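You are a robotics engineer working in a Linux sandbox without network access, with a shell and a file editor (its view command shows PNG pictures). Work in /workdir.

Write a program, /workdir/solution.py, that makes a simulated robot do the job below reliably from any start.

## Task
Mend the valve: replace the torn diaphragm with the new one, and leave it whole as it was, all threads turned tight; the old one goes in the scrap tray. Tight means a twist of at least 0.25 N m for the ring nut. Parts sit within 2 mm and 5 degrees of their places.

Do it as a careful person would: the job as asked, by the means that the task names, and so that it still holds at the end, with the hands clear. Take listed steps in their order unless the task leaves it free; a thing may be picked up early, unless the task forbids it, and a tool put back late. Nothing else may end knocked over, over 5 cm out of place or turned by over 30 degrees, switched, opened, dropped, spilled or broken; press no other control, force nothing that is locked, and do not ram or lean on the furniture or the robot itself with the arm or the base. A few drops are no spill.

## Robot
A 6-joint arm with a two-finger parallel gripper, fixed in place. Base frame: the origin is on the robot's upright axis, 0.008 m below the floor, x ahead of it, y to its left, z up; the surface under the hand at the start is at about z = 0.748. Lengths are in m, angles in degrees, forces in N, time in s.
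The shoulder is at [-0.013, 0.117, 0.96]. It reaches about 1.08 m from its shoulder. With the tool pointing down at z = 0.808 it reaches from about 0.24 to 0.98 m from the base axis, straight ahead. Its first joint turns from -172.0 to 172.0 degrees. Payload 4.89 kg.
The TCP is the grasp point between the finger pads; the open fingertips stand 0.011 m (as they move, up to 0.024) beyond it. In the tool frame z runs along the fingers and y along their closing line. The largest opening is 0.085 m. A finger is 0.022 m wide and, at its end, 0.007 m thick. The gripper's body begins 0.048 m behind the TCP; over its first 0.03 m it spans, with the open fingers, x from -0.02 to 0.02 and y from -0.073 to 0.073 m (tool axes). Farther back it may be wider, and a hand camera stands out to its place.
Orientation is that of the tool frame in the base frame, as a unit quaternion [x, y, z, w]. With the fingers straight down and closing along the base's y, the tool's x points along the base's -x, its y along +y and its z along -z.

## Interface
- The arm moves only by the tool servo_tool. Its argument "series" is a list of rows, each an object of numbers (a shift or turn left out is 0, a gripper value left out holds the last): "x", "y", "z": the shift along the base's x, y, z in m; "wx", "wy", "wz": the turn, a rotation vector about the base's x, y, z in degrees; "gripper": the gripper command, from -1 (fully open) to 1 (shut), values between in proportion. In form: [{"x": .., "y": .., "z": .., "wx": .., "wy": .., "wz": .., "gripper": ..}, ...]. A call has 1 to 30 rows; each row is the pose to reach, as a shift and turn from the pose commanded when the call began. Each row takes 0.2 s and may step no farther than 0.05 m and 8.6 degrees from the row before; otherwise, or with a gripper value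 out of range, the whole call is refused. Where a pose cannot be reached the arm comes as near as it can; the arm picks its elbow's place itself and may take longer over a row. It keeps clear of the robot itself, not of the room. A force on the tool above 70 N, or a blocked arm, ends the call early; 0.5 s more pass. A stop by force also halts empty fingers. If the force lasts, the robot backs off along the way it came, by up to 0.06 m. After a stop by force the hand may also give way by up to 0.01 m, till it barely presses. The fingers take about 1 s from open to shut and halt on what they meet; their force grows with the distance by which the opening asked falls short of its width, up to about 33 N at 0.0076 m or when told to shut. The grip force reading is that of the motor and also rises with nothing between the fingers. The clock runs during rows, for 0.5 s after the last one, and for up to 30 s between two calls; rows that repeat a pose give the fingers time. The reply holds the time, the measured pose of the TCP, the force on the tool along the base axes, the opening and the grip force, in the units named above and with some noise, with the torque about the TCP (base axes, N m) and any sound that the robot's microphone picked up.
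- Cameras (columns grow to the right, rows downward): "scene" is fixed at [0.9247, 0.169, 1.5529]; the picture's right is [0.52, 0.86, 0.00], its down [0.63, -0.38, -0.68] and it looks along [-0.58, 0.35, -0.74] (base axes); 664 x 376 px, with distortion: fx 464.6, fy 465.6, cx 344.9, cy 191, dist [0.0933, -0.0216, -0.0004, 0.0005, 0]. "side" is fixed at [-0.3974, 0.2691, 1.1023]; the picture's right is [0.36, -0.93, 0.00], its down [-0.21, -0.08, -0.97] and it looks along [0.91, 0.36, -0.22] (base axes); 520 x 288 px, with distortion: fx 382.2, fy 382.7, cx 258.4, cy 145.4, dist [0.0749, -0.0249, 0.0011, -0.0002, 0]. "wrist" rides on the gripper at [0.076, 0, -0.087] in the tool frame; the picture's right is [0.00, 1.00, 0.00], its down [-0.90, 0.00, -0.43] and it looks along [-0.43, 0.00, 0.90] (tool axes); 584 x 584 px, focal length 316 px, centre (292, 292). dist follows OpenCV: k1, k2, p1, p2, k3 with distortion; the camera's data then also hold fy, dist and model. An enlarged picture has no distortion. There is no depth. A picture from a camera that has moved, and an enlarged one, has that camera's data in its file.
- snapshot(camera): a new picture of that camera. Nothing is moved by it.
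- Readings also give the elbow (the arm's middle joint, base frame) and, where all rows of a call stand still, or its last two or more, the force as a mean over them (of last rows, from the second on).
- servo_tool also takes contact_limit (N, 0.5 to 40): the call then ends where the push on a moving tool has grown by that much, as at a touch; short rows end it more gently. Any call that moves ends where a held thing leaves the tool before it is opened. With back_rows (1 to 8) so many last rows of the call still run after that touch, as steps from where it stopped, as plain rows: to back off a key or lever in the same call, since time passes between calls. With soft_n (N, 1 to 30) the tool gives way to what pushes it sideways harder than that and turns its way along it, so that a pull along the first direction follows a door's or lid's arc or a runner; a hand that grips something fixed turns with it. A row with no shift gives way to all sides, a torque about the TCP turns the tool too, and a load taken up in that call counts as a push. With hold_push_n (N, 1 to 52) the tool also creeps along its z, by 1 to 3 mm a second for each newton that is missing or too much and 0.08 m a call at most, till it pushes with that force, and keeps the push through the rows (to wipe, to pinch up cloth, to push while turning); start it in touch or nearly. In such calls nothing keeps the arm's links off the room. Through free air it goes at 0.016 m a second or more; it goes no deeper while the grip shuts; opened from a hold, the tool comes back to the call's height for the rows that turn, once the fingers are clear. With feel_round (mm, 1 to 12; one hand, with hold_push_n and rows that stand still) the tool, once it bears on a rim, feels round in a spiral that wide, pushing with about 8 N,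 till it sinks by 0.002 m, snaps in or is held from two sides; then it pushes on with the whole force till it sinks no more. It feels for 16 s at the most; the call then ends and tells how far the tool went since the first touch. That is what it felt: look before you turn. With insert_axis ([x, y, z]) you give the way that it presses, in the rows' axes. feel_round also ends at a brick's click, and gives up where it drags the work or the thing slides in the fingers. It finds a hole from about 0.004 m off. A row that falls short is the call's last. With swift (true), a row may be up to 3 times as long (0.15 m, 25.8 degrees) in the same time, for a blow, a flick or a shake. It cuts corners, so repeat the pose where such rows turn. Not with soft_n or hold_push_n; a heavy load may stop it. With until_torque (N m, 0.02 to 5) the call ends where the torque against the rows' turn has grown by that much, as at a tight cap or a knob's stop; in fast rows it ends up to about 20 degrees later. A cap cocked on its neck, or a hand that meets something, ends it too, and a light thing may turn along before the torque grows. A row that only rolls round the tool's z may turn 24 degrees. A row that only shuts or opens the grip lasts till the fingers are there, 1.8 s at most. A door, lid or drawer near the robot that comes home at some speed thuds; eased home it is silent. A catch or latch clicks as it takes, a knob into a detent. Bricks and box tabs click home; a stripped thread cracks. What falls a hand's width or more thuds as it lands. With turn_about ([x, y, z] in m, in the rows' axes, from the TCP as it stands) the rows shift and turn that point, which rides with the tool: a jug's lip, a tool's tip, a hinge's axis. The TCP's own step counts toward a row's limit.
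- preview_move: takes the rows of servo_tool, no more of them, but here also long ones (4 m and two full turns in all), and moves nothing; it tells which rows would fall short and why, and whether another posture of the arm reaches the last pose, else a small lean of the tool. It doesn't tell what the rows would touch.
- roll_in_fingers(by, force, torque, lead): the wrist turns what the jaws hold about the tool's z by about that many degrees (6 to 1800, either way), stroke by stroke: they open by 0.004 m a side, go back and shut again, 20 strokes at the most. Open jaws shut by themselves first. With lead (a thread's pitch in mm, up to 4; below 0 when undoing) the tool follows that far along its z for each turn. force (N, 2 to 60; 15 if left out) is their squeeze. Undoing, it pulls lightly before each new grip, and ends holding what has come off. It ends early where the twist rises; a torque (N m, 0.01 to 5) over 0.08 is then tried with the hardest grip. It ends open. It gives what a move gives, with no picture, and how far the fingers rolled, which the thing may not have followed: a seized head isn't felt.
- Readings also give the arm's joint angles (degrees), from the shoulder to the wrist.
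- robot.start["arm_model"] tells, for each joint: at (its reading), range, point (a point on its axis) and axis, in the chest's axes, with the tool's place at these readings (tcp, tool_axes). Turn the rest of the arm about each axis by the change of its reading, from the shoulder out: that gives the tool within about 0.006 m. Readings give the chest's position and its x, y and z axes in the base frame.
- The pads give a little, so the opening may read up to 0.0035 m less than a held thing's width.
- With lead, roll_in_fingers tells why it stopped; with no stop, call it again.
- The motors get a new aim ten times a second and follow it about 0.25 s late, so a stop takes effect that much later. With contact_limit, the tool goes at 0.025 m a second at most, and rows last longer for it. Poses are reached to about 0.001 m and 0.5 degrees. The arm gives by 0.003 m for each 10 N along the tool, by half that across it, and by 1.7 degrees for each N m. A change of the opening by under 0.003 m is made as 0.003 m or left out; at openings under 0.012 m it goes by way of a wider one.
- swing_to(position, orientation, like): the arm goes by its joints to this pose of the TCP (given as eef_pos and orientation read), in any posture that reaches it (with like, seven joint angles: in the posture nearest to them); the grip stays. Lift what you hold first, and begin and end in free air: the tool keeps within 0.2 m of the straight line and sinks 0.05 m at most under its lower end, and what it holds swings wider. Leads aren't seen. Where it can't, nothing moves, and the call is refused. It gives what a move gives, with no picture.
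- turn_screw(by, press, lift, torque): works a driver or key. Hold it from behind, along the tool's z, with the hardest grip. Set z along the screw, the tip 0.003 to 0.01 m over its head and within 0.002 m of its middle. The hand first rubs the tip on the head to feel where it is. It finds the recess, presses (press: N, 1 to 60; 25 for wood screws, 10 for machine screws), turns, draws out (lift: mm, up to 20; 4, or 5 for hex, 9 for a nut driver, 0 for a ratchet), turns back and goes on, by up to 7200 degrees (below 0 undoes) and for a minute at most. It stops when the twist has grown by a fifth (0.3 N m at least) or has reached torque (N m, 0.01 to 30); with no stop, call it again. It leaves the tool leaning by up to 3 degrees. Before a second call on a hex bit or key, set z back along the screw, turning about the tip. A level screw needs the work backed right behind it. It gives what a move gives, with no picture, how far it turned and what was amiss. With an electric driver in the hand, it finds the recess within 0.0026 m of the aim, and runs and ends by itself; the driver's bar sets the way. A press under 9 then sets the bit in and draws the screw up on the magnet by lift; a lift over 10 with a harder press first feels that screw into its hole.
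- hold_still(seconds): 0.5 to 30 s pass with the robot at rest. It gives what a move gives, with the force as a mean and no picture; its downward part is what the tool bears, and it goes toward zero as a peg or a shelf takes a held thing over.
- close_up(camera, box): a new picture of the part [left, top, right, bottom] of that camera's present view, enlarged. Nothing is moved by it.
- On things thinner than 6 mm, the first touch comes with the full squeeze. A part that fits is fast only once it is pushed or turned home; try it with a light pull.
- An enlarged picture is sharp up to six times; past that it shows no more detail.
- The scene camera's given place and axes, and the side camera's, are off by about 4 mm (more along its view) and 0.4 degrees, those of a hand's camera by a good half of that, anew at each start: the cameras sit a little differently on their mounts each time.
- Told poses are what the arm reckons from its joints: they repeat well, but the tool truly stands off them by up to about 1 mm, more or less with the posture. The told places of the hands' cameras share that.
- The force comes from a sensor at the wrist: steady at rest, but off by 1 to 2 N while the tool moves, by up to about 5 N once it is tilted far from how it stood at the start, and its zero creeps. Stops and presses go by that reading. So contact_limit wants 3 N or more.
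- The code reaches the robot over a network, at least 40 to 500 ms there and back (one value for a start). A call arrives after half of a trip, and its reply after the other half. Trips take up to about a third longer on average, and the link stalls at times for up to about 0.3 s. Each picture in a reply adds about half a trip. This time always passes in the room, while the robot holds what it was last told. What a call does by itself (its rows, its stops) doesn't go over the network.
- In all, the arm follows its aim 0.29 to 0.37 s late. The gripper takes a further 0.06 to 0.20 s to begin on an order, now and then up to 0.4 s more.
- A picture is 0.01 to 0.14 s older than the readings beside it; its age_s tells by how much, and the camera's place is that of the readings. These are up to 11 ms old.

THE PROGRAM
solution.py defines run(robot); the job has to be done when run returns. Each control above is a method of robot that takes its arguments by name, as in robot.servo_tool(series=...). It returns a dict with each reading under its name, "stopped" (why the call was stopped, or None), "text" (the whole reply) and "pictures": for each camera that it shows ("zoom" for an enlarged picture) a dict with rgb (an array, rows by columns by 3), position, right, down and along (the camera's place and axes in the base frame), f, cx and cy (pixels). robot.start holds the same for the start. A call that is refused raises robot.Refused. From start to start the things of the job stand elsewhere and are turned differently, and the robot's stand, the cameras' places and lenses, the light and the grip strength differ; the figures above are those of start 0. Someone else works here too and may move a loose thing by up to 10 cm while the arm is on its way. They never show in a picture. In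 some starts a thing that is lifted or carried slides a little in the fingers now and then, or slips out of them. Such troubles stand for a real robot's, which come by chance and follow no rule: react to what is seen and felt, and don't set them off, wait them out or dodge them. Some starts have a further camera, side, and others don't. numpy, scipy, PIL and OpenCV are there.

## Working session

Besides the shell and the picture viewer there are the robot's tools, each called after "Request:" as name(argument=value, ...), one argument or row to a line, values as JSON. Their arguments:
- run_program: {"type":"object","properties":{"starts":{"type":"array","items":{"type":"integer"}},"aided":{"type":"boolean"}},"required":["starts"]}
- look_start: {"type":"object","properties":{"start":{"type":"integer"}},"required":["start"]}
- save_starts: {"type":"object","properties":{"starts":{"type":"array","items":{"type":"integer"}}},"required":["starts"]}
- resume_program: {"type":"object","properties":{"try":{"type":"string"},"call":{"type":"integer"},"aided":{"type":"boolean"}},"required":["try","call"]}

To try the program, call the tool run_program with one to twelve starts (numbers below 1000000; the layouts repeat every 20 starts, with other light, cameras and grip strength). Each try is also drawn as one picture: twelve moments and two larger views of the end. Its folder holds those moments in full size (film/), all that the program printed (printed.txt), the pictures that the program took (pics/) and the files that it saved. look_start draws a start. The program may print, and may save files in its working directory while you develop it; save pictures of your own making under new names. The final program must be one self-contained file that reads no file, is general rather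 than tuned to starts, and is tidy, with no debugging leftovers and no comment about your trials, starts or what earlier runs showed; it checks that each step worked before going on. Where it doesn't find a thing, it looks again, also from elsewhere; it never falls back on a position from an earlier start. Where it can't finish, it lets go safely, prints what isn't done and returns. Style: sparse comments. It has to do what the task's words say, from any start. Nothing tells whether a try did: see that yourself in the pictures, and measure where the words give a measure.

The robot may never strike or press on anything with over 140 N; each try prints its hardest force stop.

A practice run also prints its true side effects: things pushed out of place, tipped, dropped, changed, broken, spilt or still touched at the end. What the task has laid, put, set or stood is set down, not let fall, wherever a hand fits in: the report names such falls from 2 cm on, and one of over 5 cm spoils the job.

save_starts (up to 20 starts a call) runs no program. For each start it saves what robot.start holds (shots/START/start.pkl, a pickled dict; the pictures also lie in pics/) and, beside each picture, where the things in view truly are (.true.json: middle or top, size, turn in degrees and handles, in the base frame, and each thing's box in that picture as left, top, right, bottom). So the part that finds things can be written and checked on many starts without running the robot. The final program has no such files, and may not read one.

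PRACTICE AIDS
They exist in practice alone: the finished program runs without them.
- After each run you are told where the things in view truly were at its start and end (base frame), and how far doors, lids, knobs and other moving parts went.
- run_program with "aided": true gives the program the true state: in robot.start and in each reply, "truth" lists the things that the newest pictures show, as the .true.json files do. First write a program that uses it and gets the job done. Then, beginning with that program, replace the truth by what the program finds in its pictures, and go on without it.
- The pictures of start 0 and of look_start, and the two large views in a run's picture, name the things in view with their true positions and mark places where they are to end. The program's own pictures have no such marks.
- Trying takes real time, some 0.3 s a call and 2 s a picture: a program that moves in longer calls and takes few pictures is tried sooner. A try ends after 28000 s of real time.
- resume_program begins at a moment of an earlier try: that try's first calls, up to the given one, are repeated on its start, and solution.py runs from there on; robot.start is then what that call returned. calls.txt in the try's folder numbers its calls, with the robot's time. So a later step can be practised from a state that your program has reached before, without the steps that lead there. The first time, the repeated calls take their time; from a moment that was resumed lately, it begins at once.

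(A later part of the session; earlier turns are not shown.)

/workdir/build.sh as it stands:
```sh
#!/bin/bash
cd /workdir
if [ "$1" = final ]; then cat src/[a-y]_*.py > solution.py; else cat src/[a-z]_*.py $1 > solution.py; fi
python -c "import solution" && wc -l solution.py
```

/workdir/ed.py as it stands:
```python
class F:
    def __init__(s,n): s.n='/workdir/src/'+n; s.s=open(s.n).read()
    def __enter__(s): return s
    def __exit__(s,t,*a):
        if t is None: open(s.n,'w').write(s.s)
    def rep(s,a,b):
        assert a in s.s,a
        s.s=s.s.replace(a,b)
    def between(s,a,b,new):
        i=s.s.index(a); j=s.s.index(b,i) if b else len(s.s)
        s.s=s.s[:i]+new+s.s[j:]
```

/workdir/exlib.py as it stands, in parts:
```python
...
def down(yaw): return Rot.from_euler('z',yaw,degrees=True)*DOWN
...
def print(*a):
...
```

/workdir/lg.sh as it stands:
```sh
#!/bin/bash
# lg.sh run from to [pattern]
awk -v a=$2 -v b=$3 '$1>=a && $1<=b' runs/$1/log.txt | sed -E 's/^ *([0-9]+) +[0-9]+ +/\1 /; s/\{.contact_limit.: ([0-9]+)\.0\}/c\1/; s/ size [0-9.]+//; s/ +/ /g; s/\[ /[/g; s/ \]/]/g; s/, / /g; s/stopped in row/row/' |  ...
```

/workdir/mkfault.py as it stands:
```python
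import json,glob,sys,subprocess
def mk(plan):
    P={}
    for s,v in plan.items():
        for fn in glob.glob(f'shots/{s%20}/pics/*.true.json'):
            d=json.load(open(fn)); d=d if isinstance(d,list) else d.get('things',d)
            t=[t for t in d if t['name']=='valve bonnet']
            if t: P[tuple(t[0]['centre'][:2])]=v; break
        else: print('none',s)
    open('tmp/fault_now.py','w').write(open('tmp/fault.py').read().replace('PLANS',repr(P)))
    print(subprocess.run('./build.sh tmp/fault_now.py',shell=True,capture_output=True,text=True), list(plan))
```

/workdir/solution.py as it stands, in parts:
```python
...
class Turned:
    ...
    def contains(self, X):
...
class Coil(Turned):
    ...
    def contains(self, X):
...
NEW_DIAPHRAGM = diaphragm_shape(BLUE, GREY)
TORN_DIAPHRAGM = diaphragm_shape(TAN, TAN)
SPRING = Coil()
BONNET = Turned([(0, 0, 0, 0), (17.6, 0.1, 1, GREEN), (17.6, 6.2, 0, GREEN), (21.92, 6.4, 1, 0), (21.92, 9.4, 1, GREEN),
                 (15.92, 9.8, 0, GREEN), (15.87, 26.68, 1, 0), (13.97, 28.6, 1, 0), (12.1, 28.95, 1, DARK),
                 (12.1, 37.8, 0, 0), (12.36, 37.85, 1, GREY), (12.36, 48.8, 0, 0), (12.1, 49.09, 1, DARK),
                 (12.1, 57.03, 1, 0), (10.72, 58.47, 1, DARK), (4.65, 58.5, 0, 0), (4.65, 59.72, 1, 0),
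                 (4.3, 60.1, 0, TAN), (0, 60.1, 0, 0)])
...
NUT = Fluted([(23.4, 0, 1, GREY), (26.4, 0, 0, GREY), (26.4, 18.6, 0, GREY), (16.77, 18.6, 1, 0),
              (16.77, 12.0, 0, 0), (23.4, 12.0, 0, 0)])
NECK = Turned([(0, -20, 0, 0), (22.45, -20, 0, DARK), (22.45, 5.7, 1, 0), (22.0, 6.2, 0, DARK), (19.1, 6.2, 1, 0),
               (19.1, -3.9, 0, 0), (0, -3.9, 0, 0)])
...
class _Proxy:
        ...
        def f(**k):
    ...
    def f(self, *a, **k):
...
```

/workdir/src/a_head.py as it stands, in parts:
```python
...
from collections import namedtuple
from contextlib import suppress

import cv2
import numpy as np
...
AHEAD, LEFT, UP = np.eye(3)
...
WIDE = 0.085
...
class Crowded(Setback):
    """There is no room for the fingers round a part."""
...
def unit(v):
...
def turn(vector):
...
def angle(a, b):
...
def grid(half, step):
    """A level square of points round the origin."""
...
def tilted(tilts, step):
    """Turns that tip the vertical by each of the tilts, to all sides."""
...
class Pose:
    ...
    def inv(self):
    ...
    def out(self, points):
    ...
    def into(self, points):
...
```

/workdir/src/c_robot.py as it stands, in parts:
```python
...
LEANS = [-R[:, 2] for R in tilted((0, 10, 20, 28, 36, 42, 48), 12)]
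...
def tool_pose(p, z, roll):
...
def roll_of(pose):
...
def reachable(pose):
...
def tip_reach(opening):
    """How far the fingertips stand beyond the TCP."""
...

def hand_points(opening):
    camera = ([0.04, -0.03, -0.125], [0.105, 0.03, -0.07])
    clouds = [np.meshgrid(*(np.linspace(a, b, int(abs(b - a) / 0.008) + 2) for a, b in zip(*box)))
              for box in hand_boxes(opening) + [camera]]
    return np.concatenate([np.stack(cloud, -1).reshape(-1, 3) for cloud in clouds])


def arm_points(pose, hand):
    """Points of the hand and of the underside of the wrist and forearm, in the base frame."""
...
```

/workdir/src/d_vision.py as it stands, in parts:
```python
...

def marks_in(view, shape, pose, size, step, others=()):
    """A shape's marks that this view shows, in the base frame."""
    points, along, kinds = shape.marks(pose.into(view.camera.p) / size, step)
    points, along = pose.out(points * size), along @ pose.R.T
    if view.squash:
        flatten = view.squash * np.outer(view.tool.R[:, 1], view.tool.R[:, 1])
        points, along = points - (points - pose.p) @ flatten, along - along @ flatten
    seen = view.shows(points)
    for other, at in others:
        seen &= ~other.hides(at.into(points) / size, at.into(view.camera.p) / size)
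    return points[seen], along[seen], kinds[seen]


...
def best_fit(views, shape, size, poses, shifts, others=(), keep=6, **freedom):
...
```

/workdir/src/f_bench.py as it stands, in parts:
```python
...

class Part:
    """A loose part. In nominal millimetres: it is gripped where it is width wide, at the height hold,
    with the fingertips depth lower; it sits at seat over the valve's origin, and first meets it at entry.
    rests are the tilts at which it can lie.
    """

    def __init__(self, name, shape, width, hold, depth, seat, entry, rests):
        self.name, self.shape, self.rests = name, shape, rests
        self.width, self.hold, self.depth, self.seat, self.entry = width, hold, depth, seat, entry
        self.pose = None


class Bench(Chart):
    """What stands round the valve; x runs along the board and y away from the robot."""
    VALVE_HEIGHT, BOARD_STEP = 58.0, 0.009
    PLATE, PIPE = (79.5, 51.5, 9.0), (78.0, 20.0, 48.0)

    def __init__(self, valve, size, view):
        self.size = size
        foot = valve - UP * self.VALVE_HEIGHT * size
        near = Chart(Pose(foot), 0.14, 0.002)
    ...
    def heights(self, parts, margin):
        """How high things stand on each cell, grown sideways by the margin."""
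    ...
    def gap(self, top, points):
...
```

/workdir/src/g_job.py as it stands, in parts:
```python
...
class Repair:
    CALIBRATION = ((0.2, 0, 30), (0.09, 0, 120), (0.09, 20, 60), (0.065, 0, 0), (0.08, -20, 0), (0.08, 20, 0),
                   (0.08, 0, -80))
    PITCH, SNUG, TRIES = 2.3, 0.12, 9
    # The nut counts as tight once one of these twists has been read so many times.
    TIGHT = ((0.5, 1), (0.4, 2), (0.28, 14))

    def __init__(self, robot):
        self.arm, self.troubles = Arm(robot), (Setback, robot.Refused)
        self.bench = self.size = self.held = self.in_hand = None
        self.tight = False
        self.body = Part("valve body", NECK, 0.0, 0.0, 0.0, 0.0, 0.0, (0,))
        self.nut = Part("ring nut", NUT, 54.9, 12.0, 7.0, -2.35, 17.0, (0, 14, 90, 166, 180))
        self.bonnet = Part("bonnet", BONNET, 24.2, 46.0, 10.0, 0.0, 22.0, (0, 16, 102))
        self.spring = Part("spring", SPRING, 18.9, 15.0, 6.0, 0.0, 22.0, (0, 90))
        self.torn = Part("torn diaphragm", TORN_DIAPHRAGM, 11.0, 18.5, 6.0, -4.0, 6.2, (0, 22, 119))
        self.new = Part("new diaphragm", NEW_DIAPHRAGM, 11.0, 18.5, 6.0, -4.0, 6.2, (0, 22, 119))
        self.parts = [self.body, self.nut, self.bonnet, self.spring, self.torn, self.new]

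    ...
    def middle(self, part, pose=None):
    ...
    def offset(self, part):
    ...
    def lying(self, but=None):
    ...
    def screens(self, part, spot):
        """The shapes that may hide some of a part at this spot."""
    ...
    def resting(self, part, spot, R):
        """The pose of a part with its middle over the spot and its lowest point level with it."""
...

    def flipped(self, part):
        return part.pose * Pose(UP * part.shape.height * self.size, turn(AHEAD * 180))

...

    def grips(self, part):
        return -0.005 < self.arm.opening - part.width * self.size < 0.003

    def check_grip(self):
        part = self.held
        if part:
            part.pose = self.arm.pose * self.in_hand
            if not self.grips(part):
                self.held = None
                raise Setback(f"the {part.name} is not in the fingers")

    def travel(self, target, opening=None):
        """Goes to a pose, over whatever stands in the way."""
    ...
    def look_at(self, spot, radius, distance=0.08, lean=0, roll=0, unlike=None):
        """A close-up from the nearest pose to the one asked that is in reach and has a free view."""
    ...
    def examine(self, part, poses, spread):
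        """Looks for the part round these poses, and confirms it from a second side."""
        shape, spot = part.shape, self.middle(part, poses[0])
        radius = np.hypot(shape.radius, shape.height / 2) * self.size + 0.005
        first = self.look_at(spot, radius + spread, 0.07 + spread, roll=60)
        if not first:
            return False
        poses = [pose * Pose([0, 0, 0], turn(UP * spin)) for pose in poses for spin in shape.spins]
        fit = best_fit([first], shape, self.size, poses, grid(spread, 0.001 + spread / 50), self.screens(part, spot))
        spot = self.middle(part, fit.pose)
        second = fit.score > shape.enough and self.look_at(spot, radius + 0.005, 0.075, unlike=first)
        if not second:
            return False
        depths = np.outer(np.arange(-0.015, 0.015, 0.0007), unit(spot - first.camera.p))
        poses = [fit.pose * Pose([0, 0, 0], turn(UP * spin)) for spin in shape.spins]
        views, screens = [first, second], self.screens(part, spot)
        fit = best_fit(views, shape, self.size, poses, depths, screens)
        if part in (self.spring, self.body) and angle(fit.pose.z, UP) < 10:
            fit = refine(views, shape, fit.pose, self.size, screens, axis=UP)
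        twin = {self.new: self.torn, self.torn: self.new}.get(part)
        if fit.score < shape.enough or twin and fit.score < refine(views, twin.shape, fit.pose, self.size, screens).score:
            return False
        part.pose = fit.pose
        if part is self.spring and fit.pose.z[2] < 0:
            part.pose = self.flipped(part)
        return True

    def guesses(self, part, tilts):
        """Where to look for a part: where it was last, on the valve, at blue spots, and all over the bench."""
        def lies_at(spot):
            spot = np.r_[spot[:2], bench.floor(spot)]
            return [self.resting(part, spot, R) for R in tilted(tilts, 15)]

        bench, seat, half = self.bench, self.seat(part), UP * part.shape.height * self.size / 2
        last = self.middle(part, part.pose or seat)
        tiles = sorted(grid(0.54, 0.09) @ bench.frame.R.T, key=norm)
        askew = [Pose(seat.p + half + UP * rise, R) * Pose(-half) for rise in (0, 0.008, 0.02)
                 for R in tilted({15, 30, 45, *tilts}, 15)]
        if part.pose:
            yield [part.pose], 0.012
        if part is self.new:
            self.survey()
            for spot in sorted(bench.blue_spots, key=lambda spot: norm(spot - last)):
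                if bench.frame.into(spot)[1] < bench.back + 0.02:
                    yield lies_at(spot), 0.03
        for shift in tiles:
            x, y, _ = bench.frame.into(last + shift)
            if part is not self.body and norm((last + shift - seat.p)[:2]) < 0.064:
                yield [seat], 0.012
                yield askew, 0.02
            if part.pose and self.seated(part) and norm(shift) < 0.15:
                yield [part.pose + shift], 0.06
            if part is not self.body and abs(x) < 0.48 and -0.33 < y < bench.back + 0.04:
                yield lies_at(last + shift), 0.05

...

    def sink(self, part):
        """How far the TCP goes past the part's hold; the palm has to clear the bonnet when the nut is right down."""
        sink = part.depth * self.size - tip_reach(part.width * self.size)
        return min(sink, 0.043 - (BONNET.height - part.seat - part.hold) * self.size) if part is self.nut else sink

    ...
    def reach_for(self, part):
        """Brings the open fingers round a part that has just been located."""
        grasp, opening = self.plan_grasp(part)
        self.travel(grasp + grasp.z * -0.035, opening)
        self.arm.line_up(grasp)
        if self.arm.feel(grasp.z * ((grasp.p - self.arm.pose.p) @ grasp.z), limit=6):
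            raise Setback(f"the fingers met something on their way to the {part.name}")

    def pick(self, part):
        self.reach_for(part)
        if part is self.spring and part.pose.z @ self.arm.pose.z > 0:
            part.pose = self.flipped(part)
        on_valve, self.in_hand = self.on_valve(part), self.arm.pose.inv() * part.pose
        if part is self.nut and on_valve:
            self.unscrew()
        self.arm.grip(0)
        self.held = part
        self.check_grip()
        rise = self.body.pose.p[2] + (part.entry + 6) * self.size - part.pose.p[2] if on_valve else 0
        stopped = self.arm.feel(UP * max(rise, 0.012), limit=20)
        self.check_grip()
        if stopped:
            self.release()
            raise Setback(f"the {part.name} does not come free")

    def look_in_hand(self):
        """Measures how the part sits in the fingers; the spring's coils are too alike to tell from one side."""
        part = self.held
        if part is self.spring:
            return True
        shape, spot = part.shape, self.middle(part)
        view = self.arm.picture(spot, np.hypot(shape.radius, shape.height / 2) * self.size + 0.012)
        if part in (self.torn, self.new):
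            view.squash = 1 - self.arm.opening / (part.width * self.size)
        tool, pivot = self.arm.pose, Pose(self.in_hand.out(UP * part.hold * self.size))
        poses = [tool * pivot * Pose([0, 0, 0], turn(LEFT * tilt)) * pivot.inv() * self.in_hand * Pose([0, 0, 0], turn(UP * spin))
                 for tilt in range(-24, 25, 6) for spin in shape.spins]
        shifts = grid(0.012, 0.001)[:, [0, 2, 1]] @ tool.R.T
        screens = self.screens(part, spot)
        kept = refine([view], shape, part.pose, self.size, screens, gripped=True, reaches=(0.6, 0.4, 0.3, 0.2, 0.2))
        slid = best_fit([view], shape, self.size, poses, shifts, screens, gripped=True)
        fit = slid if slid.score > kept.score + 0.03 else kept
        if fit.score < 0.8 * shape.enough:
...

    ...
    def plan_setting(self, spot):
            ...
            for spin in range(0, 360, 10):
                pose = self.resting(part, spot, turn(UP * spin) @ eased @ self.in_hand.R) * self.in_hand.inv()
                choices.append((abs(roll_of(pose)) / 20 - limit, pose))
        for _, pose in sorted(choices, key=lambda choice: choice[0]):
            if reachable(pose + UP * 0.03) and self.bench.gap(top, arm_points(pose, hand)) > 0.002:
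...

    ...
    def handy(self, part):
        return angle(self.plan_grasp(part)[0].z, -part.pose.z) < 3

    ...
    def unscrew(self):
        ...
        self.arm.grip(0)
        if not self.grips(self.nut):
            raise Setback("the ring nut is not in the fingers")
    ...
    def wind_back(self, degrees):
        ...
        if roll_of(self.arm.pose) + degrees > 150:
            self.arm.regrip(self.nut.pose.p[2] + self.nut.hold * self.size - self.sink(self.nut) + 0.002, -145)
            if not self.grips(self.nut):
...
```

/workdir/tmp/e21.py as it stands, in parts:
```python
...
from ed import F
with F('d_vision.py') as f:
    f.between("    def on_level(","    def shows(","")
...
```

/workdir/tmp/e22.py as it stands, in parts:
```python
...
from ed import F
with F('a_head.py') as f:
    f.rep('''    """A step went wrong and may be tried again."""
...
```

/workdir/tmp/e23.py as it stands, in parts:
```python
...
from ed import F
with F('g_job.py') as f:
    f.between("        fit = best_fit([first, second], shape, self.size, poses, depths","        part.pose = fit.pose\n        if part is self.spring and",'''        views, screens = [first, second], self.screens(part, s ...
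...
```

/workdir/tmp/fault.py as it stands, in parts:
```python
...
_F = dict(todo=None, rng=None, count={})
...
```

View /workdir/tmp/m.png

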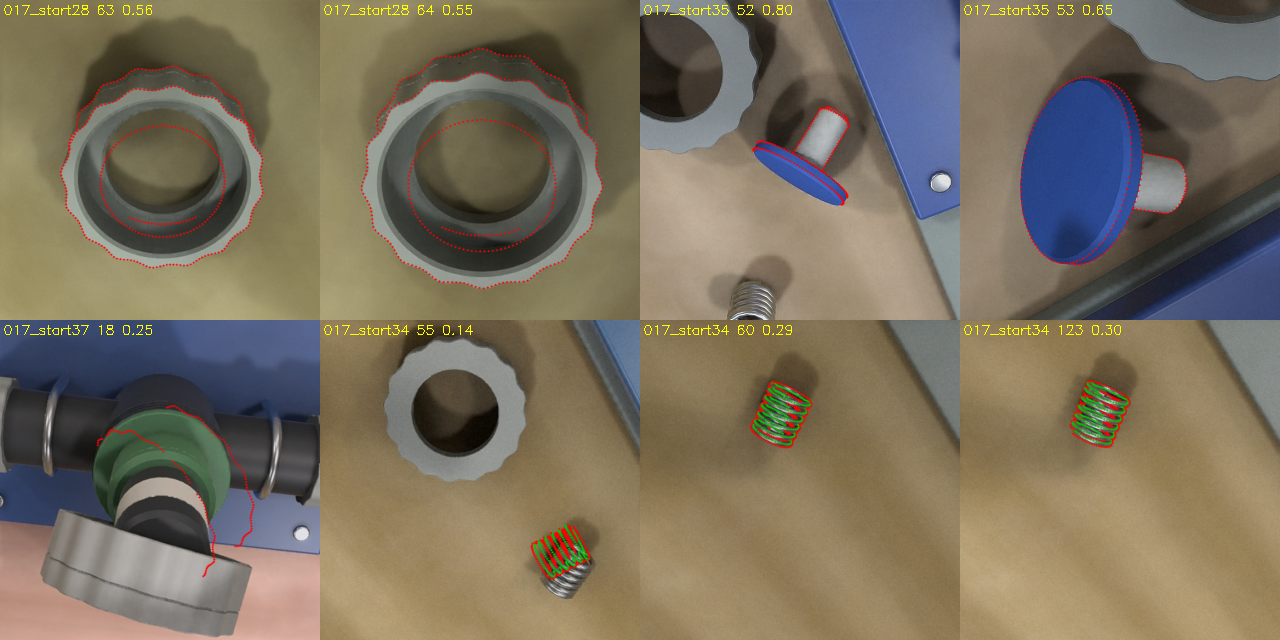

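```bash
cd /workdir && grep -hE "fit valve spring [12]" runs/017_*/log.txt | grep -E "\] 90 $" | grep -oE "spring [12] score [0-9.]+.*tilt [0-9.]+" | awk '$4>0.24{printf "%s:%s/%s ",$2,$4,$NF}'; echo; ./lg.sh 017_start34 478 1600 '\*' 150 | grep -oE "\* [0-9]+ fit valve spring 1 score 0.[23].*tilt [0-9.]+" | head -8; cat > tmp/e24.py <<'EOF'
import sys; sys.path.insert(0,'/workdir')
from ed import F
with F('f_bench.py') as f:
    f.between("class Part:","class Bench(Chart):",'''# A way to grip a part where it is width wide, at this height, with the fingertips depth lower.
Hold = namedtuple("Hold", "width height depth cost", defaults=[0])


class Part:
    """A part that sits at seat over the valve's origin and first meets the valve at entry, in nominal millimetres.

    Its first hold is the one to fit it with; rests are the tilts at which it can lie.
    """

    def __init__(self, name, shape, seat, entry, rests, *holds):
        self.name, self.shape, self.seat, self.entry, self.rests, self.holds = name, shape, seat, entry, rests, holds
        self.pose = None


''')
with F('g_job.py') as f:
    f.between("        self.bench = self.size = self.held","        self.parts = [",'''        self.bench = self.size = self.held = self.hold = self.in_hand = None
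        self.tight = False
        diaphragm = -4.0, 6.2, (0, 22, 119), Hold(11.0, 18.5, 6), Hold(34.5, 2, 6, 150)
        self.body = Part("valve body", NECK, 0.0, 0.0, (0,))
        self.nut = Part("ring nut", NUT, -2.35, 17.0, (0, 14, 90, 166, 180), Hold(54.9, 12, 7), Hold(54.9, 5, 5, 8))
        self.bonnet = Part("bonnet", BONNET, 0.0, 22.0, (0, 16, 102), Hold(24.2, 46, 10), Hold(31.8, 24, 8, 60))
        self.spring = Part("spring", SPRING, 0.0, 22.0, (0, 90), Hold(18.9, 15, 6), Hold(18.9, 10, 6, 12))
        self.torn = Part("torn diaphragm", TORN_DIAPHRAGM, *diaphragm)
        self.new = Part("new diaphragm", NEW_DIAPHRAGM, *diaphragm)
''')
    f.rep('''    def flipped(self, part):
        return part.pose * Pose(''','''    def flipped(self, part, pose=None):
        return (pose or part.pose) * Pose(''')
    f.rep('''    def grips(self, part):
        return -0.005 < self.arm.opening - part.width * self.size < 0.003
''','''    def gripping(self):
        return -0.005 < self.arm.opening - self.hold.width * self.size < 0.003
''')
    f.rep("self.grips(part)","self.gripping()")
    f.rep("self.grips(self.nut)","self.gripping()")
    f.between("        spot = self.middle(part, fit.pose)\n        second =","        views, screens =",'''        if spread > self.NEAR:
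            return fit.score > 0.7 * shape.enough and self.examine(part, [fit.pose], self.NEAR)
        spot = self.middle(part, fit.pose)
        second = fit.score > 0.8 * shape.enough and self.look_at(spot, radius + 0.005, 0.075, unlike=first)
        if not second:
            return False
        depths = np.outer(np.arange(-0.015, 0.015, 0.0007), unit(spot - first.camera.p))
        poses = spun(shape, [fit.pose, self.flipped(part, fit.pose)] if part is self.nut else [fit.pose])
''')
    f.rep('''        poses = [pose * Pose([0, 0, 0], turn(UP * spin)) for pose in poses for spin in shape.spins]
        fit = best_fit([first], shape, self.size, poses, grid(spread, 0.001 + spread / 50), self.screens(part, spot))
''','''        shifts = grid(spread, 0.001 + spread / 50)
        fit = best_fit([first], shape, self.size, spun(shape, poses), shifts, self.screens(part, spot))
''')
    f.rep("PITCH, SNUG, TRIES = 2.3, 0.12, 9","NEAR, PITCH, SNUG, TRIES = 0.012, 2.3, 0.12, 9")
    f.rep("yield [part.pose], 0.012","yield [part.pose], self.NEAR")
    f.rep("yield [seat], 0.012","yield [seat], self.NEAR")
    f.between("        bench, seat, half =","        if part.pose:\n            yield [part.pose]",'''        def hangs_at(rise):
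            half = UP * part.shape.height * self.size / 2
            return [Pose(seat.p + half + UP * (rise + more), R) * Pose(-half) for more in (0, 0.012)
                    for R in tilted({*range(0, 90, 15), *tilts}, 15)]

        bench, seat = self.bench, self.seat(part)
        last = self.middle(part, part.pose or seat)
        tiles = sorted(grid(0.54, 0.09) @ bench.frame.R.T, key=norm)
''')
    f.rep("yield askew, 0.02","yield from ((hangs_at(rise), 0.025) for rise in (0.004, 0.03))")
    f.between("    def sink(self, part):","        self.travel(grasp + grasp.z * -0.035, opening)",'''    def sink(self, hold):
        """How far the TCP goes past a hold; the palm has to clear the bonnet when the nut is right down."""
        sink = hold.depth * self.size - tip_reach(hold.width * self.size)
        room = 0.043 - (BONNET.height - self.nut.seat - hold.height) * self.size
        return min(sink, room) if hold is self.nut.holds[0] else sink

    def side_grasps(self, part, pose):
        axis = pose.z
        for z in [-UP if angle(axis, UP) < 2 else -axis] * (angle(axis, UP) < 48) + LEANS:
            skew = angle(z, -axis)
            if 2 < skew < 178:
                turns = [np.c_[np.cross(y, z), y, z] for y in np.outer([1, -1], unit(np.cross(z, axis)))]
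            else:
                turns = [tool_pose(pose.p, z, roll).R for roll in range(-150, 151, 15)]
            for R in turns:
                for hold in part.holds:
                    yield max(skew, 2) + hold.cost, Pose(pose.out(UP * hold.height * self.size), R), hold

    def end_grasps(self, part):
        axis = part.pose.z
        for z in (unit(z - axis * (z @ axis)) for z in LEANS if abs(z @ axis) < 0.15):
            for y in (axis, -axis):
                yield 150 + angle(z, -UP), Pose(self.middle(part), np.c_[np.cross(y, z), y, z]), part.holds[-1]

    def plan_grasp(self, part):
        """The tool pose that takes the part most nearly along its axis, its hold, and the opening to come with."""
        top, grasps = self.bench.heights(self.lying(part), 0.002), list(self.side_grasps(part, part.pose))
        if part is self.spring:
            grasps += [*self.side_grasps(part, self.flipped(part)), *self.end_grasps(part)]
        choices = [(cost + abs(roll_of(pose)) / 20 + 1500 * abs(aside) - 400 * spare,
                    pose * Pose([aside, 0, self.sink(hold)]), hold, spare) for cost, pose, hold in grasps
                   for aside, spare in ((0, 0.02), (0, 0.008), (0.006, 0.012), (-0.006, 0.012))]
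        for _, pose, hold, spare in sorted(choices, key=lambda choice: choice[0]):
            opening = min(WIDE, hold.width * self.size + spare)
            hand = np.r_[hand_points(opening), hand_points(hold.width * self.size + 0.004)]
            way = [pose + pose.z * -back for back in (0, 0.015, 0.03)]
            if all(reachable(at) and self.bench.gap(top, arm_points(at, hand)) > 0.0005
                   and not part.shape.contains(part.pose.into(at.out(hand)) / self.size).any() for at in way):
                return pose, hold, opening
        raise Crowded(f"the fingers cannot get at the {part.name}")

    def reach_for(self, part):
        """Brings the open fingers round a part that has just been located."""
        grasp, self.hold, opening = self.plan_grasp(part)
''')
    f.rep("        if part is self.nut and on_valve:","        if part is self.nut and on_valve and self.offset(part)[2] < 0.014 and angle(self.arm.pose.z, -UP) < 15:")
    f.rep("(part.width * self.size)\n        tool, pivot = self.arm.pose, Pose(self.in_hand.out(UP * part.hold * self.size))","(self.hold.width * self.size)\n        tool, pivot = self.arm.pose, Pose(self.in_hand.out(UP * self.hold.height * self.size))")
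    f.between("        poses = [tool * pivot * Pose(","        shifts = grid(0.012, 0.001)",'''        poses = spun(shape, [tool * pivot * Pose([0, 0, 0], turn(LEFT * tilt)) * pivot.inv() * self.in_hand
                             for tilt in range(-24, 25, 6)])
''')
    f.rep("        return angle(self.plan_grasp(part)[0].z, -part.pose.z) < 3","        grasp, hold, _ = self.plan_grasp(part)\n        return angle(grasp.z, -part.pose.z) < 3 and hold is part.holds[0]")
    f.rep("self.nut.hold * self.size - self.sink(self.nut)","self.hold.height * self.size - self.sink(self.hold)")
with F('d_vision.py') as f:
    f.rep("def marks_in(",'''def spun(shape, poses):
    return [pose * Pose([0, 0, 0], turn(UP * spin)) for pose in poses for spin in shape.spins]


def marks_in(''')
with F('c_robot.py') as f:
    f.rep("def hand_points(opening):","@lru_cache(32)\ndef hand_points(opening):")
with F('a_head.py') as f:
    f.rep("from contextlib import suppress\n","from contextlib import suppress\nfrom functools import lru_cache\n")
EOF
python tmp/e24.py && ./build.sh && grep -nE "part\.(width|hold|depth)\b|nut\.(width|hold|depth)\b" src/*.py; python -m pyflakes solution.py 2>&1 | head
```

```text
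1:0.39/91.7 2:0.37/92.4 1:0.41/87.5 2:0.40/87.6 1:0.49/89.7 2:0.47/89.7 1:0.38/91.7 2:0.39/91.6 1:0.29/90.0 1:0.30/91.4 1:0.34/88.8 2:0.39/88.7 1:0.42/89.0 2:0.43/89.9 
* 51 fit valve spring 1 score 0.24 at [-2.81 5.73 4.95] tilt 2.7
* 52 fit valve spring 1 score 0.33 at [21.99 4.73 5.72] tilt 31.4
* 60 fit valve spring 1 score 0.29 at [90.01 -103.72 -64.33] tilt 90.0
* 80 fit valve spring 1 score 0.27 at [-218.45 -50.73 -56.96] tilt 4.6
* 115 fit valve spring 1 score 0.22 at [-2.72 5.91 2.73] tilt 0.9
* 116 fit valve spring 1 score 0.31 at [20.45 6.09 8.55] tilt 29.9
* 117 fit valve spring 1 score 0.22 at [59.2 11.23 -29.16] tilt 154.6
* 119 fit valve spring 1 score 0.21 at [-34.89 -10.05 -49.45] tilt 27.5
1416 solution.py
python3.13: No module named pyflakes
```

```bash
cd /workdir && for d in runs/01[4567]_*; do echo -n "${d#runs/}:$(grep -m1 -E "fit diaphragm 2" $d/log.txt | grep -oE "tilt [0-9]+" | cut -d' ' -f2) "; done; echo; cat > tmp/e25.py <<'EOF'
import sys; sys.path.insert(0,'/workdir')
from ed import F
with F('g_job.py') as f:
    f.rep('''                pose = self.resting(part, spot, turn(UP * spin) @ eased @ self.in_hand.R) * self.in_hand.inv()
                choices.append((abs(roll_of(pose)) / 20 - limit, pose))
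''','''                rest = self.resting(part, spot, turn(UP * spin) @ eased @ self.in_hand.R)
                pose, facing_valve = rest * self.in_hand.inv(), max(0, rest.z @ self.bench.frame.R[:, 1])
                choices.append((abs(roll_of(pose)) / 20 - limit + 20 * facing_valve, pose))
''')
EOF
python tmp/e25.py; cat >> tmp/fault.py <<'EOF'
_pg = Repair.plan_grasp
def _fpg(self, part):
    if part is self.new and angle(part.pose.z, UP) > 100 and not _F.get('rim'):
        old = part.holds; part.holds = (old[0]._replace(cost=500), old[1])
        try: return _pg(self, part)
        finally: part.holds = old
    return _pg(self, part)
_pk = Repair.pick
def _fpk(self, part):
    try: return _pk(self, part)
    finally:
        if part is self.new and self.hold.width > 30: _F['rim'] = 1; print('rim hold')
Repair.plan_grasp, Repair.pick = _fpg, _fpk
EOF
```

```text
014_start1:0 014_start2:29 014_start4:0 014_start5:0 014_start7:0 014_start8:0 015_start1:0 015_start10:0 015_start11:0 015_start12:0 015_start14:0 015_start15:25 015_start16:0 015_start17:0 015_start18:0 015_start19:0 015_start3:0 015_start9:0 016_start20:21 016_start21:0 016_start22:29 016_start23:0 016_start24:0 016_start25:0 016_start26:0 016_start27:0 016_start28:0 016_start29:0 016_start30:0 016_start31:0 017_start26:0 017_start28:0 017_start30:0 017_start31:0 017_start32:0 017_start33:0 017_start34:0 017_start35:25 017_start36:0 017_start37:0 017_start38:0 017_start39:0 
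```

```bash
cd /workdir && python - <<'EOF'
from mkfault import mk
mk({28:[('nut-',.3)],34:[('bonnet-',.3),('spring+',.7)],35:[('torn-',.25),('new+',.85),('nut+',.72)],37:[('nut-',.25),('bonnet+',.8)],
40:[('nut-',.3),('new+',.82)],41:[('nut-',.28),('new+',.85)],42:[('nut-',.33),('new+',.8)],43:[('nut-',.3),('torn-',.2),('bonnet+',.75)],44:[('nut-',.27),('new+',.85)],45:[('bonnet-',.25),('new+',.83),('nut+',.85)],46:[('nut-',.3),('spring+',.85)],47:[('nut-',.22),('torn-',.2),('new+',.9)]})
EOF
```

```text
CompletedProcess(args='./build.sh tmp/fault_now.py', returncode=0, stdout='1456 solution.py\n', stderr='') [28, 34, 35, 37, 40, 41, 42, 43, 44, 45, 46, 47]
```

Request:
run_program(
  starts=[28,34,35,37,40,41,42,43,44,45,46,47],
  aided=true,
)

```text
start 28: the program ran to its end; ended at 901 s after 398 calls; force stops 0; side effects: none; picture: runs/018_start28/film.png
truly, at the start (base frame, m): diaphragm middle [0.766, 0.555, 0.77], turned -127.0 degrees; valve bonnet middle [0.592, 0.529, 0.849], turned 1.0 degrees; ring nut middle [0.592, 0.529, 0.825], turned 1.0 degrees; scrap tray top [0.376, 0.546, 0.761], turned 1.0 degrees; sprinkler valve body middle [0.592, 0.529, 0.79], turned 1.0 degrees; scrap tray middle [0.376, 0.546, 0.767], turned 1.0 degrees; valve repair board middle [0.592, 0.566, 0.752], turned 1.0 degrees
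truly, at the end (base frame, m): diaphragm middle [0.592, 0.529, 0.827], turned -122.0 degrees; valve bonnet middle [0.592, 0.529, 0.849], turned 2.0 degrees; ring nut middle [0.592, 0.529, 0.825], turned -175.0 degrees; torn diaphragm middle [0.377, 0.547, 0.774], turned 14.0 degrees; scrap tray top [0.376, 0.546, 0.761], turned 0.0 degrees; scrap tray middle [0.376, 0.546, 0.767], turned 0.0 degrees; sprinkler valve body middle [0.592, 0.529, 0.79], turned 0.0 degrees; valve repair board middle [0.592, 0.566, 0.752], turned 0.0 degrees; valve leaflet middle [0.6, 0.844, 0.88], turned 5.0 degrees
drop ('nut-', 0.3)
! 164 the ring nut is not in the fingers
! 607 the ring nut is not in the fingers
The valve is mended and the torn diaphragm is in the scrap tray.

start 34: the program ran to its end; ended at 871 s after 383 calls; force stops 0; side effects: none; picture: runs/018_start34/film.png
truly, at the start (base frame, m): diaphragm middle [0.74, 0.513, 0.76], turned 51.0 degrees; valve bonnet middle [0.519, 0.539, 0.839], turned 1.0 degrees; ring nut middle [0.519, 0.539, 0.814], turned 1.0 degrees; scrap tray top [0.312, 0.555, 0.75], turned 1.0 degrees; scrap tray middle [0.312, 0.555, 0.756], turned 1.0 degrees; sprinkler valve body middle [0.519, 0.539, 0.78], turned 1.0 degrees
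truly, at the end (base frame, m): diaphragm middle [0.518, 0.539, 0.816], turned 62.0 degrees; valve spring middle [0.519, 0.538, 0.817], turned 90.0 degrees; valve bonnet middle [0.317, 0.454, 0.754], turned 130.0 degrees; ring nut middle [0.52, 0.423, 0.746], turned -129.0 degrees; torn diaphragm middle [0.312, 0.556, 0.764], turned 14.0 degrees; scrap tray top [0.312, 0.555, 0.75], turned 1.0 degrees; scrap tray middle [0.312, 0.555, 0.756], turned 1.0 degrees; sprinkler valve body middle [0.519, 0.539, 0.78], turned 1.0 degrees; valve repair board middle [0.518, 0.579, 0.741], turned 1.0 degrees
drop ('bonnet-', 0.3)
! 237 the bonnet is not in the fingers
drop ('spring+', 0.7)
! 475 the spring is not in the fingers
! 648 the bonnet is not in the fingers
! 684 the bonnet is not in the fingers
! 707 the bonnet is not in the fingers
! 727 the bonnet is not in the fingers
! 749 the bonnet is not in the fingers
! 777 the bonnet is not in the fingers
! 805 the bonnet is not in the fingers
! 833 the bonnet is not in the fingers
! 853 the bonnet is not in the fingers
! 863 the bonnet is not as it should be
Stopped: the bonnet is not as it should be. Not done: put on the bonnet; screw the ring nut tight; check the scrap tray.

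start 35: the program ran to its end; ended at 402 s after 185 calls; force stops 0; side effects: pb torn was dropped, not set down; picture: runs/018_start35/film.png
truly, at the start (base frame, m): diaphragm middle [0.684, 0.583, 0.757], turned -126.0 degrees; valve bonnet middle [0.488, 0.641, 0.844], turned 3.0 degrees; ring nut middle [0.488, 0.641, 0.818], turned 3.0 degrees; scrap tray top [0.27, 0.649, 0.75], turned 3.0 degrees
truly, at the end (base frame, m): diaphragm middle [0.684, 0.583, 0.757], turned -126.0 degrees; valve spring middle [0.603, 0.509, 0.748], turned -8.0 degrees; valve bonnet middle [0.384, 0.521, 0.77], turned 3.0 degrees; ring nut middle [0.494, 0.527, 0.747], turned -132.0 degrees; torn diaphragm middle [0.368, 0.689, 0.757], turned -16.0 degrees; scrap tray top [0.27, 0.649, 0.75], turned 3.0 degrees; sprinkler valve body middle [0.488, 0.641, 0.781], turned 3.0 degrees; scrap tray middle [0.27, 0.649, 0.756], turned 3.0 degrees; valve repair board middle [0.486, 0.679, 0.741], turned 3.0 degrees; valve leaflet middle [0.463, 0.994, 0.869], turned -3.0 degrees
drop ('torn-', 0.25)
! 321 the torn diaphragm is not in the fingers
! 338 the fingers cannot get at the torn diaphragm
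! 346 the fingers cannot get at the torn diaphragm
! 353 the fingers cannot get at the torn diaphragm
! 361 the fingers cannot get at the torn diaphragm
! 368 the fingers cannot get at the torn diaphragm
! 375 the fingers cannot get at the torn diaphragm
! 382 the fingers cannot get at the torn diaphragm
! 389 the fingers cannot get at the torn diaphragm
! 396 the torn diaphragm is not as it should be
Stopped: the torn diaphragm is not as it should be. Not done: put the torn diaphragm in the scrap tray; put in the new diaphragm; put in the spring; put on the bonnet; screw the ring nut tight; check the scrap tray.

start 37: the program ran to its end; ended at 867 s after 406 calls; force stops 0; side effects: none; picture: runs/018_start37/film.png
truly, at the start (base frame, m): diaphragm middle [0.742, 0.576, 0.756], turned 135.0 degrees; valve bonnet middle [0.584, 0.606, 0.835], turned 2.0 degrees; ring nut middle [0.584, 0.606, 0.811], turned 2.0 degrees; scrap tray top [0.363, 0.617, 0.746], turned 2.0 degrees; canning lid middle [-0.115, 0.694, 0.948], turned 82.0 degrees; new plum jam jar middle [-0.115, 0.694, 0.891], turned 82.0 degrees; jar sealer head middle [-0.195, 0.431, 1.022], slid to 0.0002 (shut 0.0, open 0.036); jar sealer pump middle [-0.229, 0.546, 0.991], slid to -0.0 (shut 0.0, open 0.041); canning lid middle [-0.118, 0.794, 0.948], turned 82.0 degrees; new apple sauce jar middle [-0.118, 0.794, 0.891], turned 82.0 degrees; jar sealer middle [-0.207, 0.476, 0.964], turned 92.0 degrees; empty can middle [-0.111, 0.88, 0.895], turned 102.0 degrees; scrap tray middle [0.363, 0.617, 0.751], turned 2.0 degrees
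truly, at the end (base frame, m): diaphragm middle [0.585, 0.606, 0.813], turned 141.0 degrees; valve bonnet middle [0.585, 0.606, 0.835], turned 45.0 degrees; ring nut middle [0.584, 0.606, 0.811], turned 116.0 degrees; torn diaphragm middle [0.363, 0.617, 0.76], turned 15.0 degrees; scrap tray top [0.363, 0.617, 0.746], turned 2.0 degrees; scrap tray middle [0.363, 0.617, 0.751], turned 2.0 degrees; sprinkler valve body middle [0.584, 0.606, 0.776], turned 2.0 degrees; valve repair board middle [0.583, 0.645, 0.737], turned 2.0 degrees; valve leaflet middle [0.505, 0.957, 0.865], turned 6.0 degrees
truly, parts that move: jar sealer head slides from 0 (shut) to 36 (open) mm: 0.2 at the start, 0.2 to 0.2 on the way, 0.2 at the end; jar sealer pump slides from 0 (shut) to 41 (open) mm: -0 at the start, -0 to -0 on the way, -0 at the end
drop ('nut-', 0.25)
! 150 the ring nut is not in the fingers
drop ('bonnet+', 0.8)
! 502 the bonnet is not in the fingers
The valve is mended and the torn diaphragm is in the scrap tray.

start 40: the program ran to its end; ended at 977 s after 408 calls; force stops 0; side effects: none; picture: runs/018_start40/film.png
truly, at the start (base frame, m): diaphragm middle [0.659, 0.49, 0.766], turned 24.0 degrees; valve bonnet middle [0.428, 0.557, 0.846], turned 2.0 degrees; ring nut middle [0.428, 0.557, 0.823], turned 2.0 degrees; scrap tray top [0.229, 0.571, 0.762], turned 2.0 degrees; scrap tray middle [0.229, 0.571, 0.767], turned 2.0 degrees; sprinkler valve body middle [0.428, 0.557, 0.79], turned 2.0 degrees
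truly, at the end (base frame, m): diaphragm middle [0.429, 0.557, 0.825], turned -10.0 degrees; valve bonnet middle [0.429, 0.557, 0.846], turned 5.0 degrees; ring nut middle [0.429, 0.557, 0.823], turned -111.0 degrees; torn diaphragm middle [0.228, 0.569, 0.775], turned 18.0 degrees; scrap tray top [0.229, 0.571, 0.762], turned 2.0 degrees; scrap tray middle [0.229, 0.571, 0.767], turned 2.0 degrees; sprinkler valve body middle [0.429, 0.557, 0.79], turned 1.0 degrees; valve repair board middle [0.427, 0.596, 0.753], turned 2.0 degrees; valve leaflet middle [0.302, 0.884, 0.881], turned -7.0 degrees
drop ('nut-', 0.3)
! 203 the ring nut is not in the fingers
drop ('new+', 0.82)
! 469 the new diaphragm is not in the fingers
The valve is mended and the torn diaphragm is in the scrap tray.

start 41: the program ran to its end; ended at 858 s after 398 calls; force stops 0; side effects: none; picture: runs/018_start41/film.png
truly, at the start (base frame, m): diaphragm middle [0.798, 0.548, 0.766], turned 155.0 degrees; valve bonnet middle [0.541, 0.6, 0.852], turned 1.0 degrees; ring nut middle [0.541, 0.6, 0.825], turned 1.0 degrees; scrap tray top [0.325, 0.615, 0.755], turned 1.0 degrees; sprinkler valve body middle [0.541, 0.6, 0.788], turned 1.0 degrees
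truly, at the end (base frame, m): diaphragm middle [0.542, 0.601, 0.828], turned 170.0 degrees; valve bonnet middle [0.542, 0.601, 0.852], turned 4.0 degrees; ring nut middle [0.542, 0.601, 0.825], turned 148.0 degrees; torn diaphragm middle [0.325, 0.616, 0.77], turned 17.0 degrees; scrap tray top [0.325, 0.616, 0.755], turned 1.0 degrees; scrap tray middle [0.325, 0.616, 0.762], turned 1.0 degrees; sprinkler valve body middle [0.542, 0.601, 0.788], turned 1.0 degrees; valve repair board middle [0.54, 0.642, 0.747], turned 1.0 degrees; valve leaflet middle [0.547, 0.931, 0.875], turned 19.0 degrees
drop ('nut-', 0.28)
! 197 the ring nut is not in the fingers
drop ('new+', 0.85)
! 424 the new diaphragm is not in the fingers
rim hold
The valve is mended and the torn diaphragm is in the scrap tray.

start 42: the program ran to its end; ended at 1402 s after 484 calls; force stops 0; side effects: none; picture: runs/018_start42/film.png
truly, at the start (base frame, m): diaphragm middle [0.77, 0.659, 0.752], turned -179.0 degrees; valve bonnet middle [0.478, 0.701, 0.836], turned 5.0 degrees; ring nut middle [0.478, 0.701, 0.811], turned 5.0 degrees; scrap tray top [0.269, 0.703, 0.745], turned 5.0 degrees
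truly, at the end (base frame, m): diaphragm middle [0.537, 0.57, 0.742], turned 81.0 degrees; valve spring middle [0.595, 0.595, 0.742], turned -3.0 degrees; valve bonnet middle [0.382, 0.578, 0.764], turned 5.0 degrees; ring nut middle [0.485, 0.621, 0.754], turned -170.0 degrees; torn diaphragm middle [0.27, 0.704, 0.759], turned 18.0 degrees; scrap tray top [0.269, 0.703, 0.745], turned 5.0 degrees; sprinkler valve body middle [0.478, 0.701, 0.775], turned 5.0 degrees; valve repair board middle [0.475, 0.739, 0.736], turned 5.0 degrees; scrap tray middle [0.269, 0.703, 0.751], turned 5.0 degrees
truly, parts that move: jar sealer head slides from 0 (shut) to 38 (open) mm: 0.3 at the start, 0.3 to 0.3 on the way, 0.3 at the end; jar sealer pump slides from 0 (shut) to 43 (open) mm: -0 at the start, -0 to -0 on the way, -0 at the end
drop ('nut-', 0.33)
! 185 the ring nut is not in the fingers
drop ('new+', 0.8)
! 1118 the new diaphragm is not in the fingers
! 1164 the new diaphragm is not in the fingers
rim hold
! 1196 the new diaphragm is not in the fingers
rim hold
! 1221 the new diaphragm is not in the fingers
rim hold
! 1253 the new diaphragm is not in the fingers
rim hold
! 1287 the new diaphragm is not in the fingers
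rim hold
! 1313 the new diaphragm is not in the fingers
rim hold
! 1347 the new diaphragm is not in the fingers
rim hold
! 1379 the new diaphragm is not in the fingers
rim hold
! 1394 the new diaphragm is not as it should be
Stopped: the new diaphragm is not as it should be. Not done: put in the new diaphragm; put in the spring; put on the bonnet; screw the ring nut tight; check the scrap tray.

start 43: the program ran to its end; ended at 1410 s after 497 calls; force stops 0; side effects: pb ring on the floor; picture: runs/018_start43/film.png
truly, at the start (base frame, m): diaphragm middle [0.779, 0.649, 0.757], turned -117.0 degrees; valve bonnet middle [0.622, 0.632, 0.844], turned -1.0 degrees; ring nut middle [0.622, 0.632, 0.818], turned -1.0 degrees; scrap tray top [0.423, 0.653, 0.746], turned -1.0 degrees
truly, at the end (base frame, m): diaphragm middle [0.622, 0.516, 0.748], turned -127.0 degrees; valve bonnet middle [0.622, 0.632, 0.844], turned -1.0 degrees; ring nut middle [0.046, 0.323, 0.004], turned 103.0 degrees; scrap tray top [0.423, 0.653, 0.746], turned -1.0 degrees
drop ('nut-', 0.3)
! 208 the ring nut is not in the fingers
! 1399 the ring nut was not found
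Stopped: the ring nut was not found. Not done: take off the ring nut; take off the bonnet; take out the spring; put the torn diaphragm in the scrap tray; put in the new diaphragm; put in the spring; put on the bonnet; screw the ring nut tight; check the scrap tray.

start 44: the program ran to its end; ended at 1168 s after 461 calls; force stops 0; side effects: none; picture: runs/018_start44/film.png
truly, at the start (base frame, m): diaphragm middle [0.792, 0.643, 0.77], turned 143.0 degrees; valve bonnet middle [0.529, 0.598, 0.845], turned 7.0 degrees; ring nut middle [0.529, 0.598, 0.822], turned 7.0 degrees; scrap tray top [0.312, 0.595, 0.761], turned 7.0 degrees; scrap tray middle [0.312, 0.595, 0.767], turned 7.0 degrees
truly, at the end (base frame, m): diaphragm middle [0.529, 0.599, 0.824], turned 74.0 degrees; valve bonnet middle [0.529, 0.599, 0.845], turned 8.0 degrees; ring nut middle [0.529, 0.598, 0.822], turned -121.0 degrees; torn diaphragm middle [0.311, 0.598, 0.774], turned 20.0 degrees; scrap tray top [0.312, 0.595, 0.761], turned 7.0 degrees; scrap tray middle [0.312, 0.595, 0.767], turned 7.0 degrees; sprinkler valve body middle [0.529, 0.598, 0.789], turned 5.0 degrees; valve repair board middle [0.524, 0.641, 0.752], turned 7.0 degrees; valve leaflet middle [0.469, 0.926, 0.88], turned 1.0 degrees
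drop ('nut-', 0.27)
! 236 the ring nut is not in the fingers
drop ('new+', 0.85)
! 569 the new diaphragm is not in the fingers
! 621 the new diaphragm is not in the fingers
rim hold
The valve is mended and the torn diaphragm is in the scrap tray.

start 45: the program ran to its end; ended at 1071 s after 368 calls; force stops 0; side effects: none; picture: runs/018_start45/film.png
truly, at the start (base frame, m): diaphragm middle [0.729, 0.688, 0.755], turned -56.0 degrees; valve bonnet middle [0.515, 0.651, 0.835], turned 5.0 degrees; ring nut middle [0.515, 0.651, 0.811], turned 5.0 degrees; scrap tray top [0.294, 0.649, 0.746], turned 5.0 degrees; scrap tray middle [0.294, 0.649, 0.752], turned 5.0 degrees; canning lid middle [-0.188, 0.698, 0.939], turned 85.0 degrees
truly, at the end (base frame, m): diaphragm middle [0.527, 0.538, 0.747], turned -46.0 degrees; valve spring middle [0.513, 0.652, 0.814], turned 9.0 degrees; valve bonnet middle [0.546, 0.578, 0.751], turned -132.0 degrees; ring nut middle [0.417, 0.527, 0.743], turned 64.0 degrees; torn diaphragm middle [0.514, 0.652, 0.813], turned 6.0 degrees; scrap tray top [0.294, 0.65, 0.746], turned 5.0 degrees; scrap tray middle [0.294, 0.65, 0.752], turned 5.0 degrees; jar sealer head middle [-0.254, 0.433, 1.009], slid to 0.0002 (shut 0.0, open 0.034)
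truly, parts that move: jar sealer head slides from 0 (shut) to 34 (open) mm: 0.2 at the start, 0.2 to 0.2 on the way, 0.2 at the end; jar sealer pump slides from 0 (shut) to 38 (open) mm: -0 at the start, -0 to -0 on the way, -0 at the end
drop ('bonnet-', 0.25)
! 277 the bonnet is not in the fingers
! 1063 the bonnet was not found
Stopped: the bonnet was not found. Not done: take off the bonnet; take out the spring; put the torn diaphragm in the scrap tray; put in the new diaphragm; put in the spring; put on the bonnet; screw the ring nut tight; check the scrap tray.

start 46: the program ran to its end; ended at 984 s after 402 calls; force stops 0; side effects: none; picture: runs/018_start46/film.png
truly, at the start (base frame, m): diaphragm middle [0.573, 0.47, 0.745], turned -41.0 degrees; valve bonnet middle [0.395, 0.564, 0.836], turned 6.0 degrees; ring nut middle [0.395, 0.564, 0.811], turned 6.0 degrees; scrap tray top [0.174, 0.56, 0.744], turned 6.0 degrees; canning lid middle [-0.309, 0.602, 0.942], turned 86.0 degrees; new plum jam jar middle [-0.309, 0.602, 0.887], turned 86.0 degrees; canning lid middle [-0.319, 0.701, 0.942], turned 86.0 degrees; jar sealer head middle [-0.369, 0.33, 1.03], slid to 0.0003 (shut 0.0, open 0.038); jar sealer pump middle [-0.414, 0.449, 0.996], slid to -0.0 (shut 0.0, open 0.043); new apple sauce jar middle [-0.319, 0.701, 0.887], turned 86.0 degrees; scrap tray middle [0.174, 0.56, 0.75], turned 6.0 degrees; empty can middle [-0.319, 0.787, 0.895], turned 106.0 degrees; jar sealer middle [-0.384, 0.377, 0.969], turned 96.0 degrees
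truly, at the end (base frame, m): diaphragm middle [0.395, 0.565, 0.813], turned -30.0 degrees; valve bonnet middle [0.395, 0.565, 0.836], turned 8.0 degrees; ring nut middle [0.395, 0.565, 0.811], turned 121.0 degrees; torn diaphragm middle [0.175, 0.561, 0.758], turned 24.0 degrees; scrap tray top [0.174, 0.56, 0.744], turned 6.0 degrees; scrap tray middle [0.174, 0.56, 0.75], turned 6.0 degrees; sprinkler valve body middle [0.395, 0.565, 0.775], turned 5.0 degrees; valve repair board middle [0.391, 0.604, 0.735], turned 6.0 degrees; valve leaflet middle [0.348, 0.9, 0.863], turned 5.0 degrees
truly, parts that move: jar sealer head slides from 0 (shut) to 38 (open) mm: 0.3 at the start, 0.3 to 0.3 on the way, 0.3 at the end; jar sealer pump slides from 0 (shut) to 43 (open) mm: -0 at the start, -0 to -0 on the way, -0 at the end
drop ('nut-', 0.3)
! 172 the ring nut is not in the fingers
drop ('spring+', 0.85)
! 479 the spring is not in the fingers
The valve is mended and the torn diaphragm is in the scrap tray.

start 47: the program ran to its end; ended at 876 s after 382 calls; force stops 0; side effects: none; picture: runs/018_start47/film.png
truly, at the start (base frame, m): diaphragm middle [0.728, 0.416, 0.757], turned 134.0 degrees; valve bonnet middle [0.516, 0.475, 0.836], turned -5.0 degrees; ring nut middle [0.516, 0.475, 0.812], turned -5.0 degrees; scrap tray top [0.32, 0.512, 0.747], turned -5.0 degrees; scrap tray middle [0.32, 0.512, 0.753], turned -5.0 degrees; sprinkler valve body middle [0.516, 0.475, 0.777], turned -5.0 degrees; valve repair board middle [0.519, 0.514, 0.738], turned -5.0 degrees
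truly, at the end (base frame, m): diaphragm middle [0.517, 0.476, 0.814], turned 175.0 degrees; valve bonnet middle [0.517, 0.475, 0.836], turned -4.0 degrees; ring nut middle [0.517, 0.475, 0.812], turned 92.0 degrees; torn diaphragm middle [0.321, 0.512, 0.761], turned 13.0 degrees; scrap tray top [0.321, 0.512, 0.747], turned -5.0 degrees; scrap tray middle [0.321, 0.512, 0.753], turned -5.0 degrees; sprinkler valve body middle [0.517, 0.475, 0.777], turned -5.0 degrees; valve repair board middle [0.52, 0.514, 0.738], turned -5.0 degrees; valve leaflet middle [0.446, 0.812, 0.866], turned -14.0 degrees
drop ('nut-', 0.22)
! 180 the ring nut is not in the fingers
drop ('torn-', 0.2)
! 366 the torn diaphragm is not in the fingers
drop ('new+', 0.9)
! 469 the new diaphragm is not in the fingers
The valve is mended and the torn diaphragm is in the scrap tray.
```

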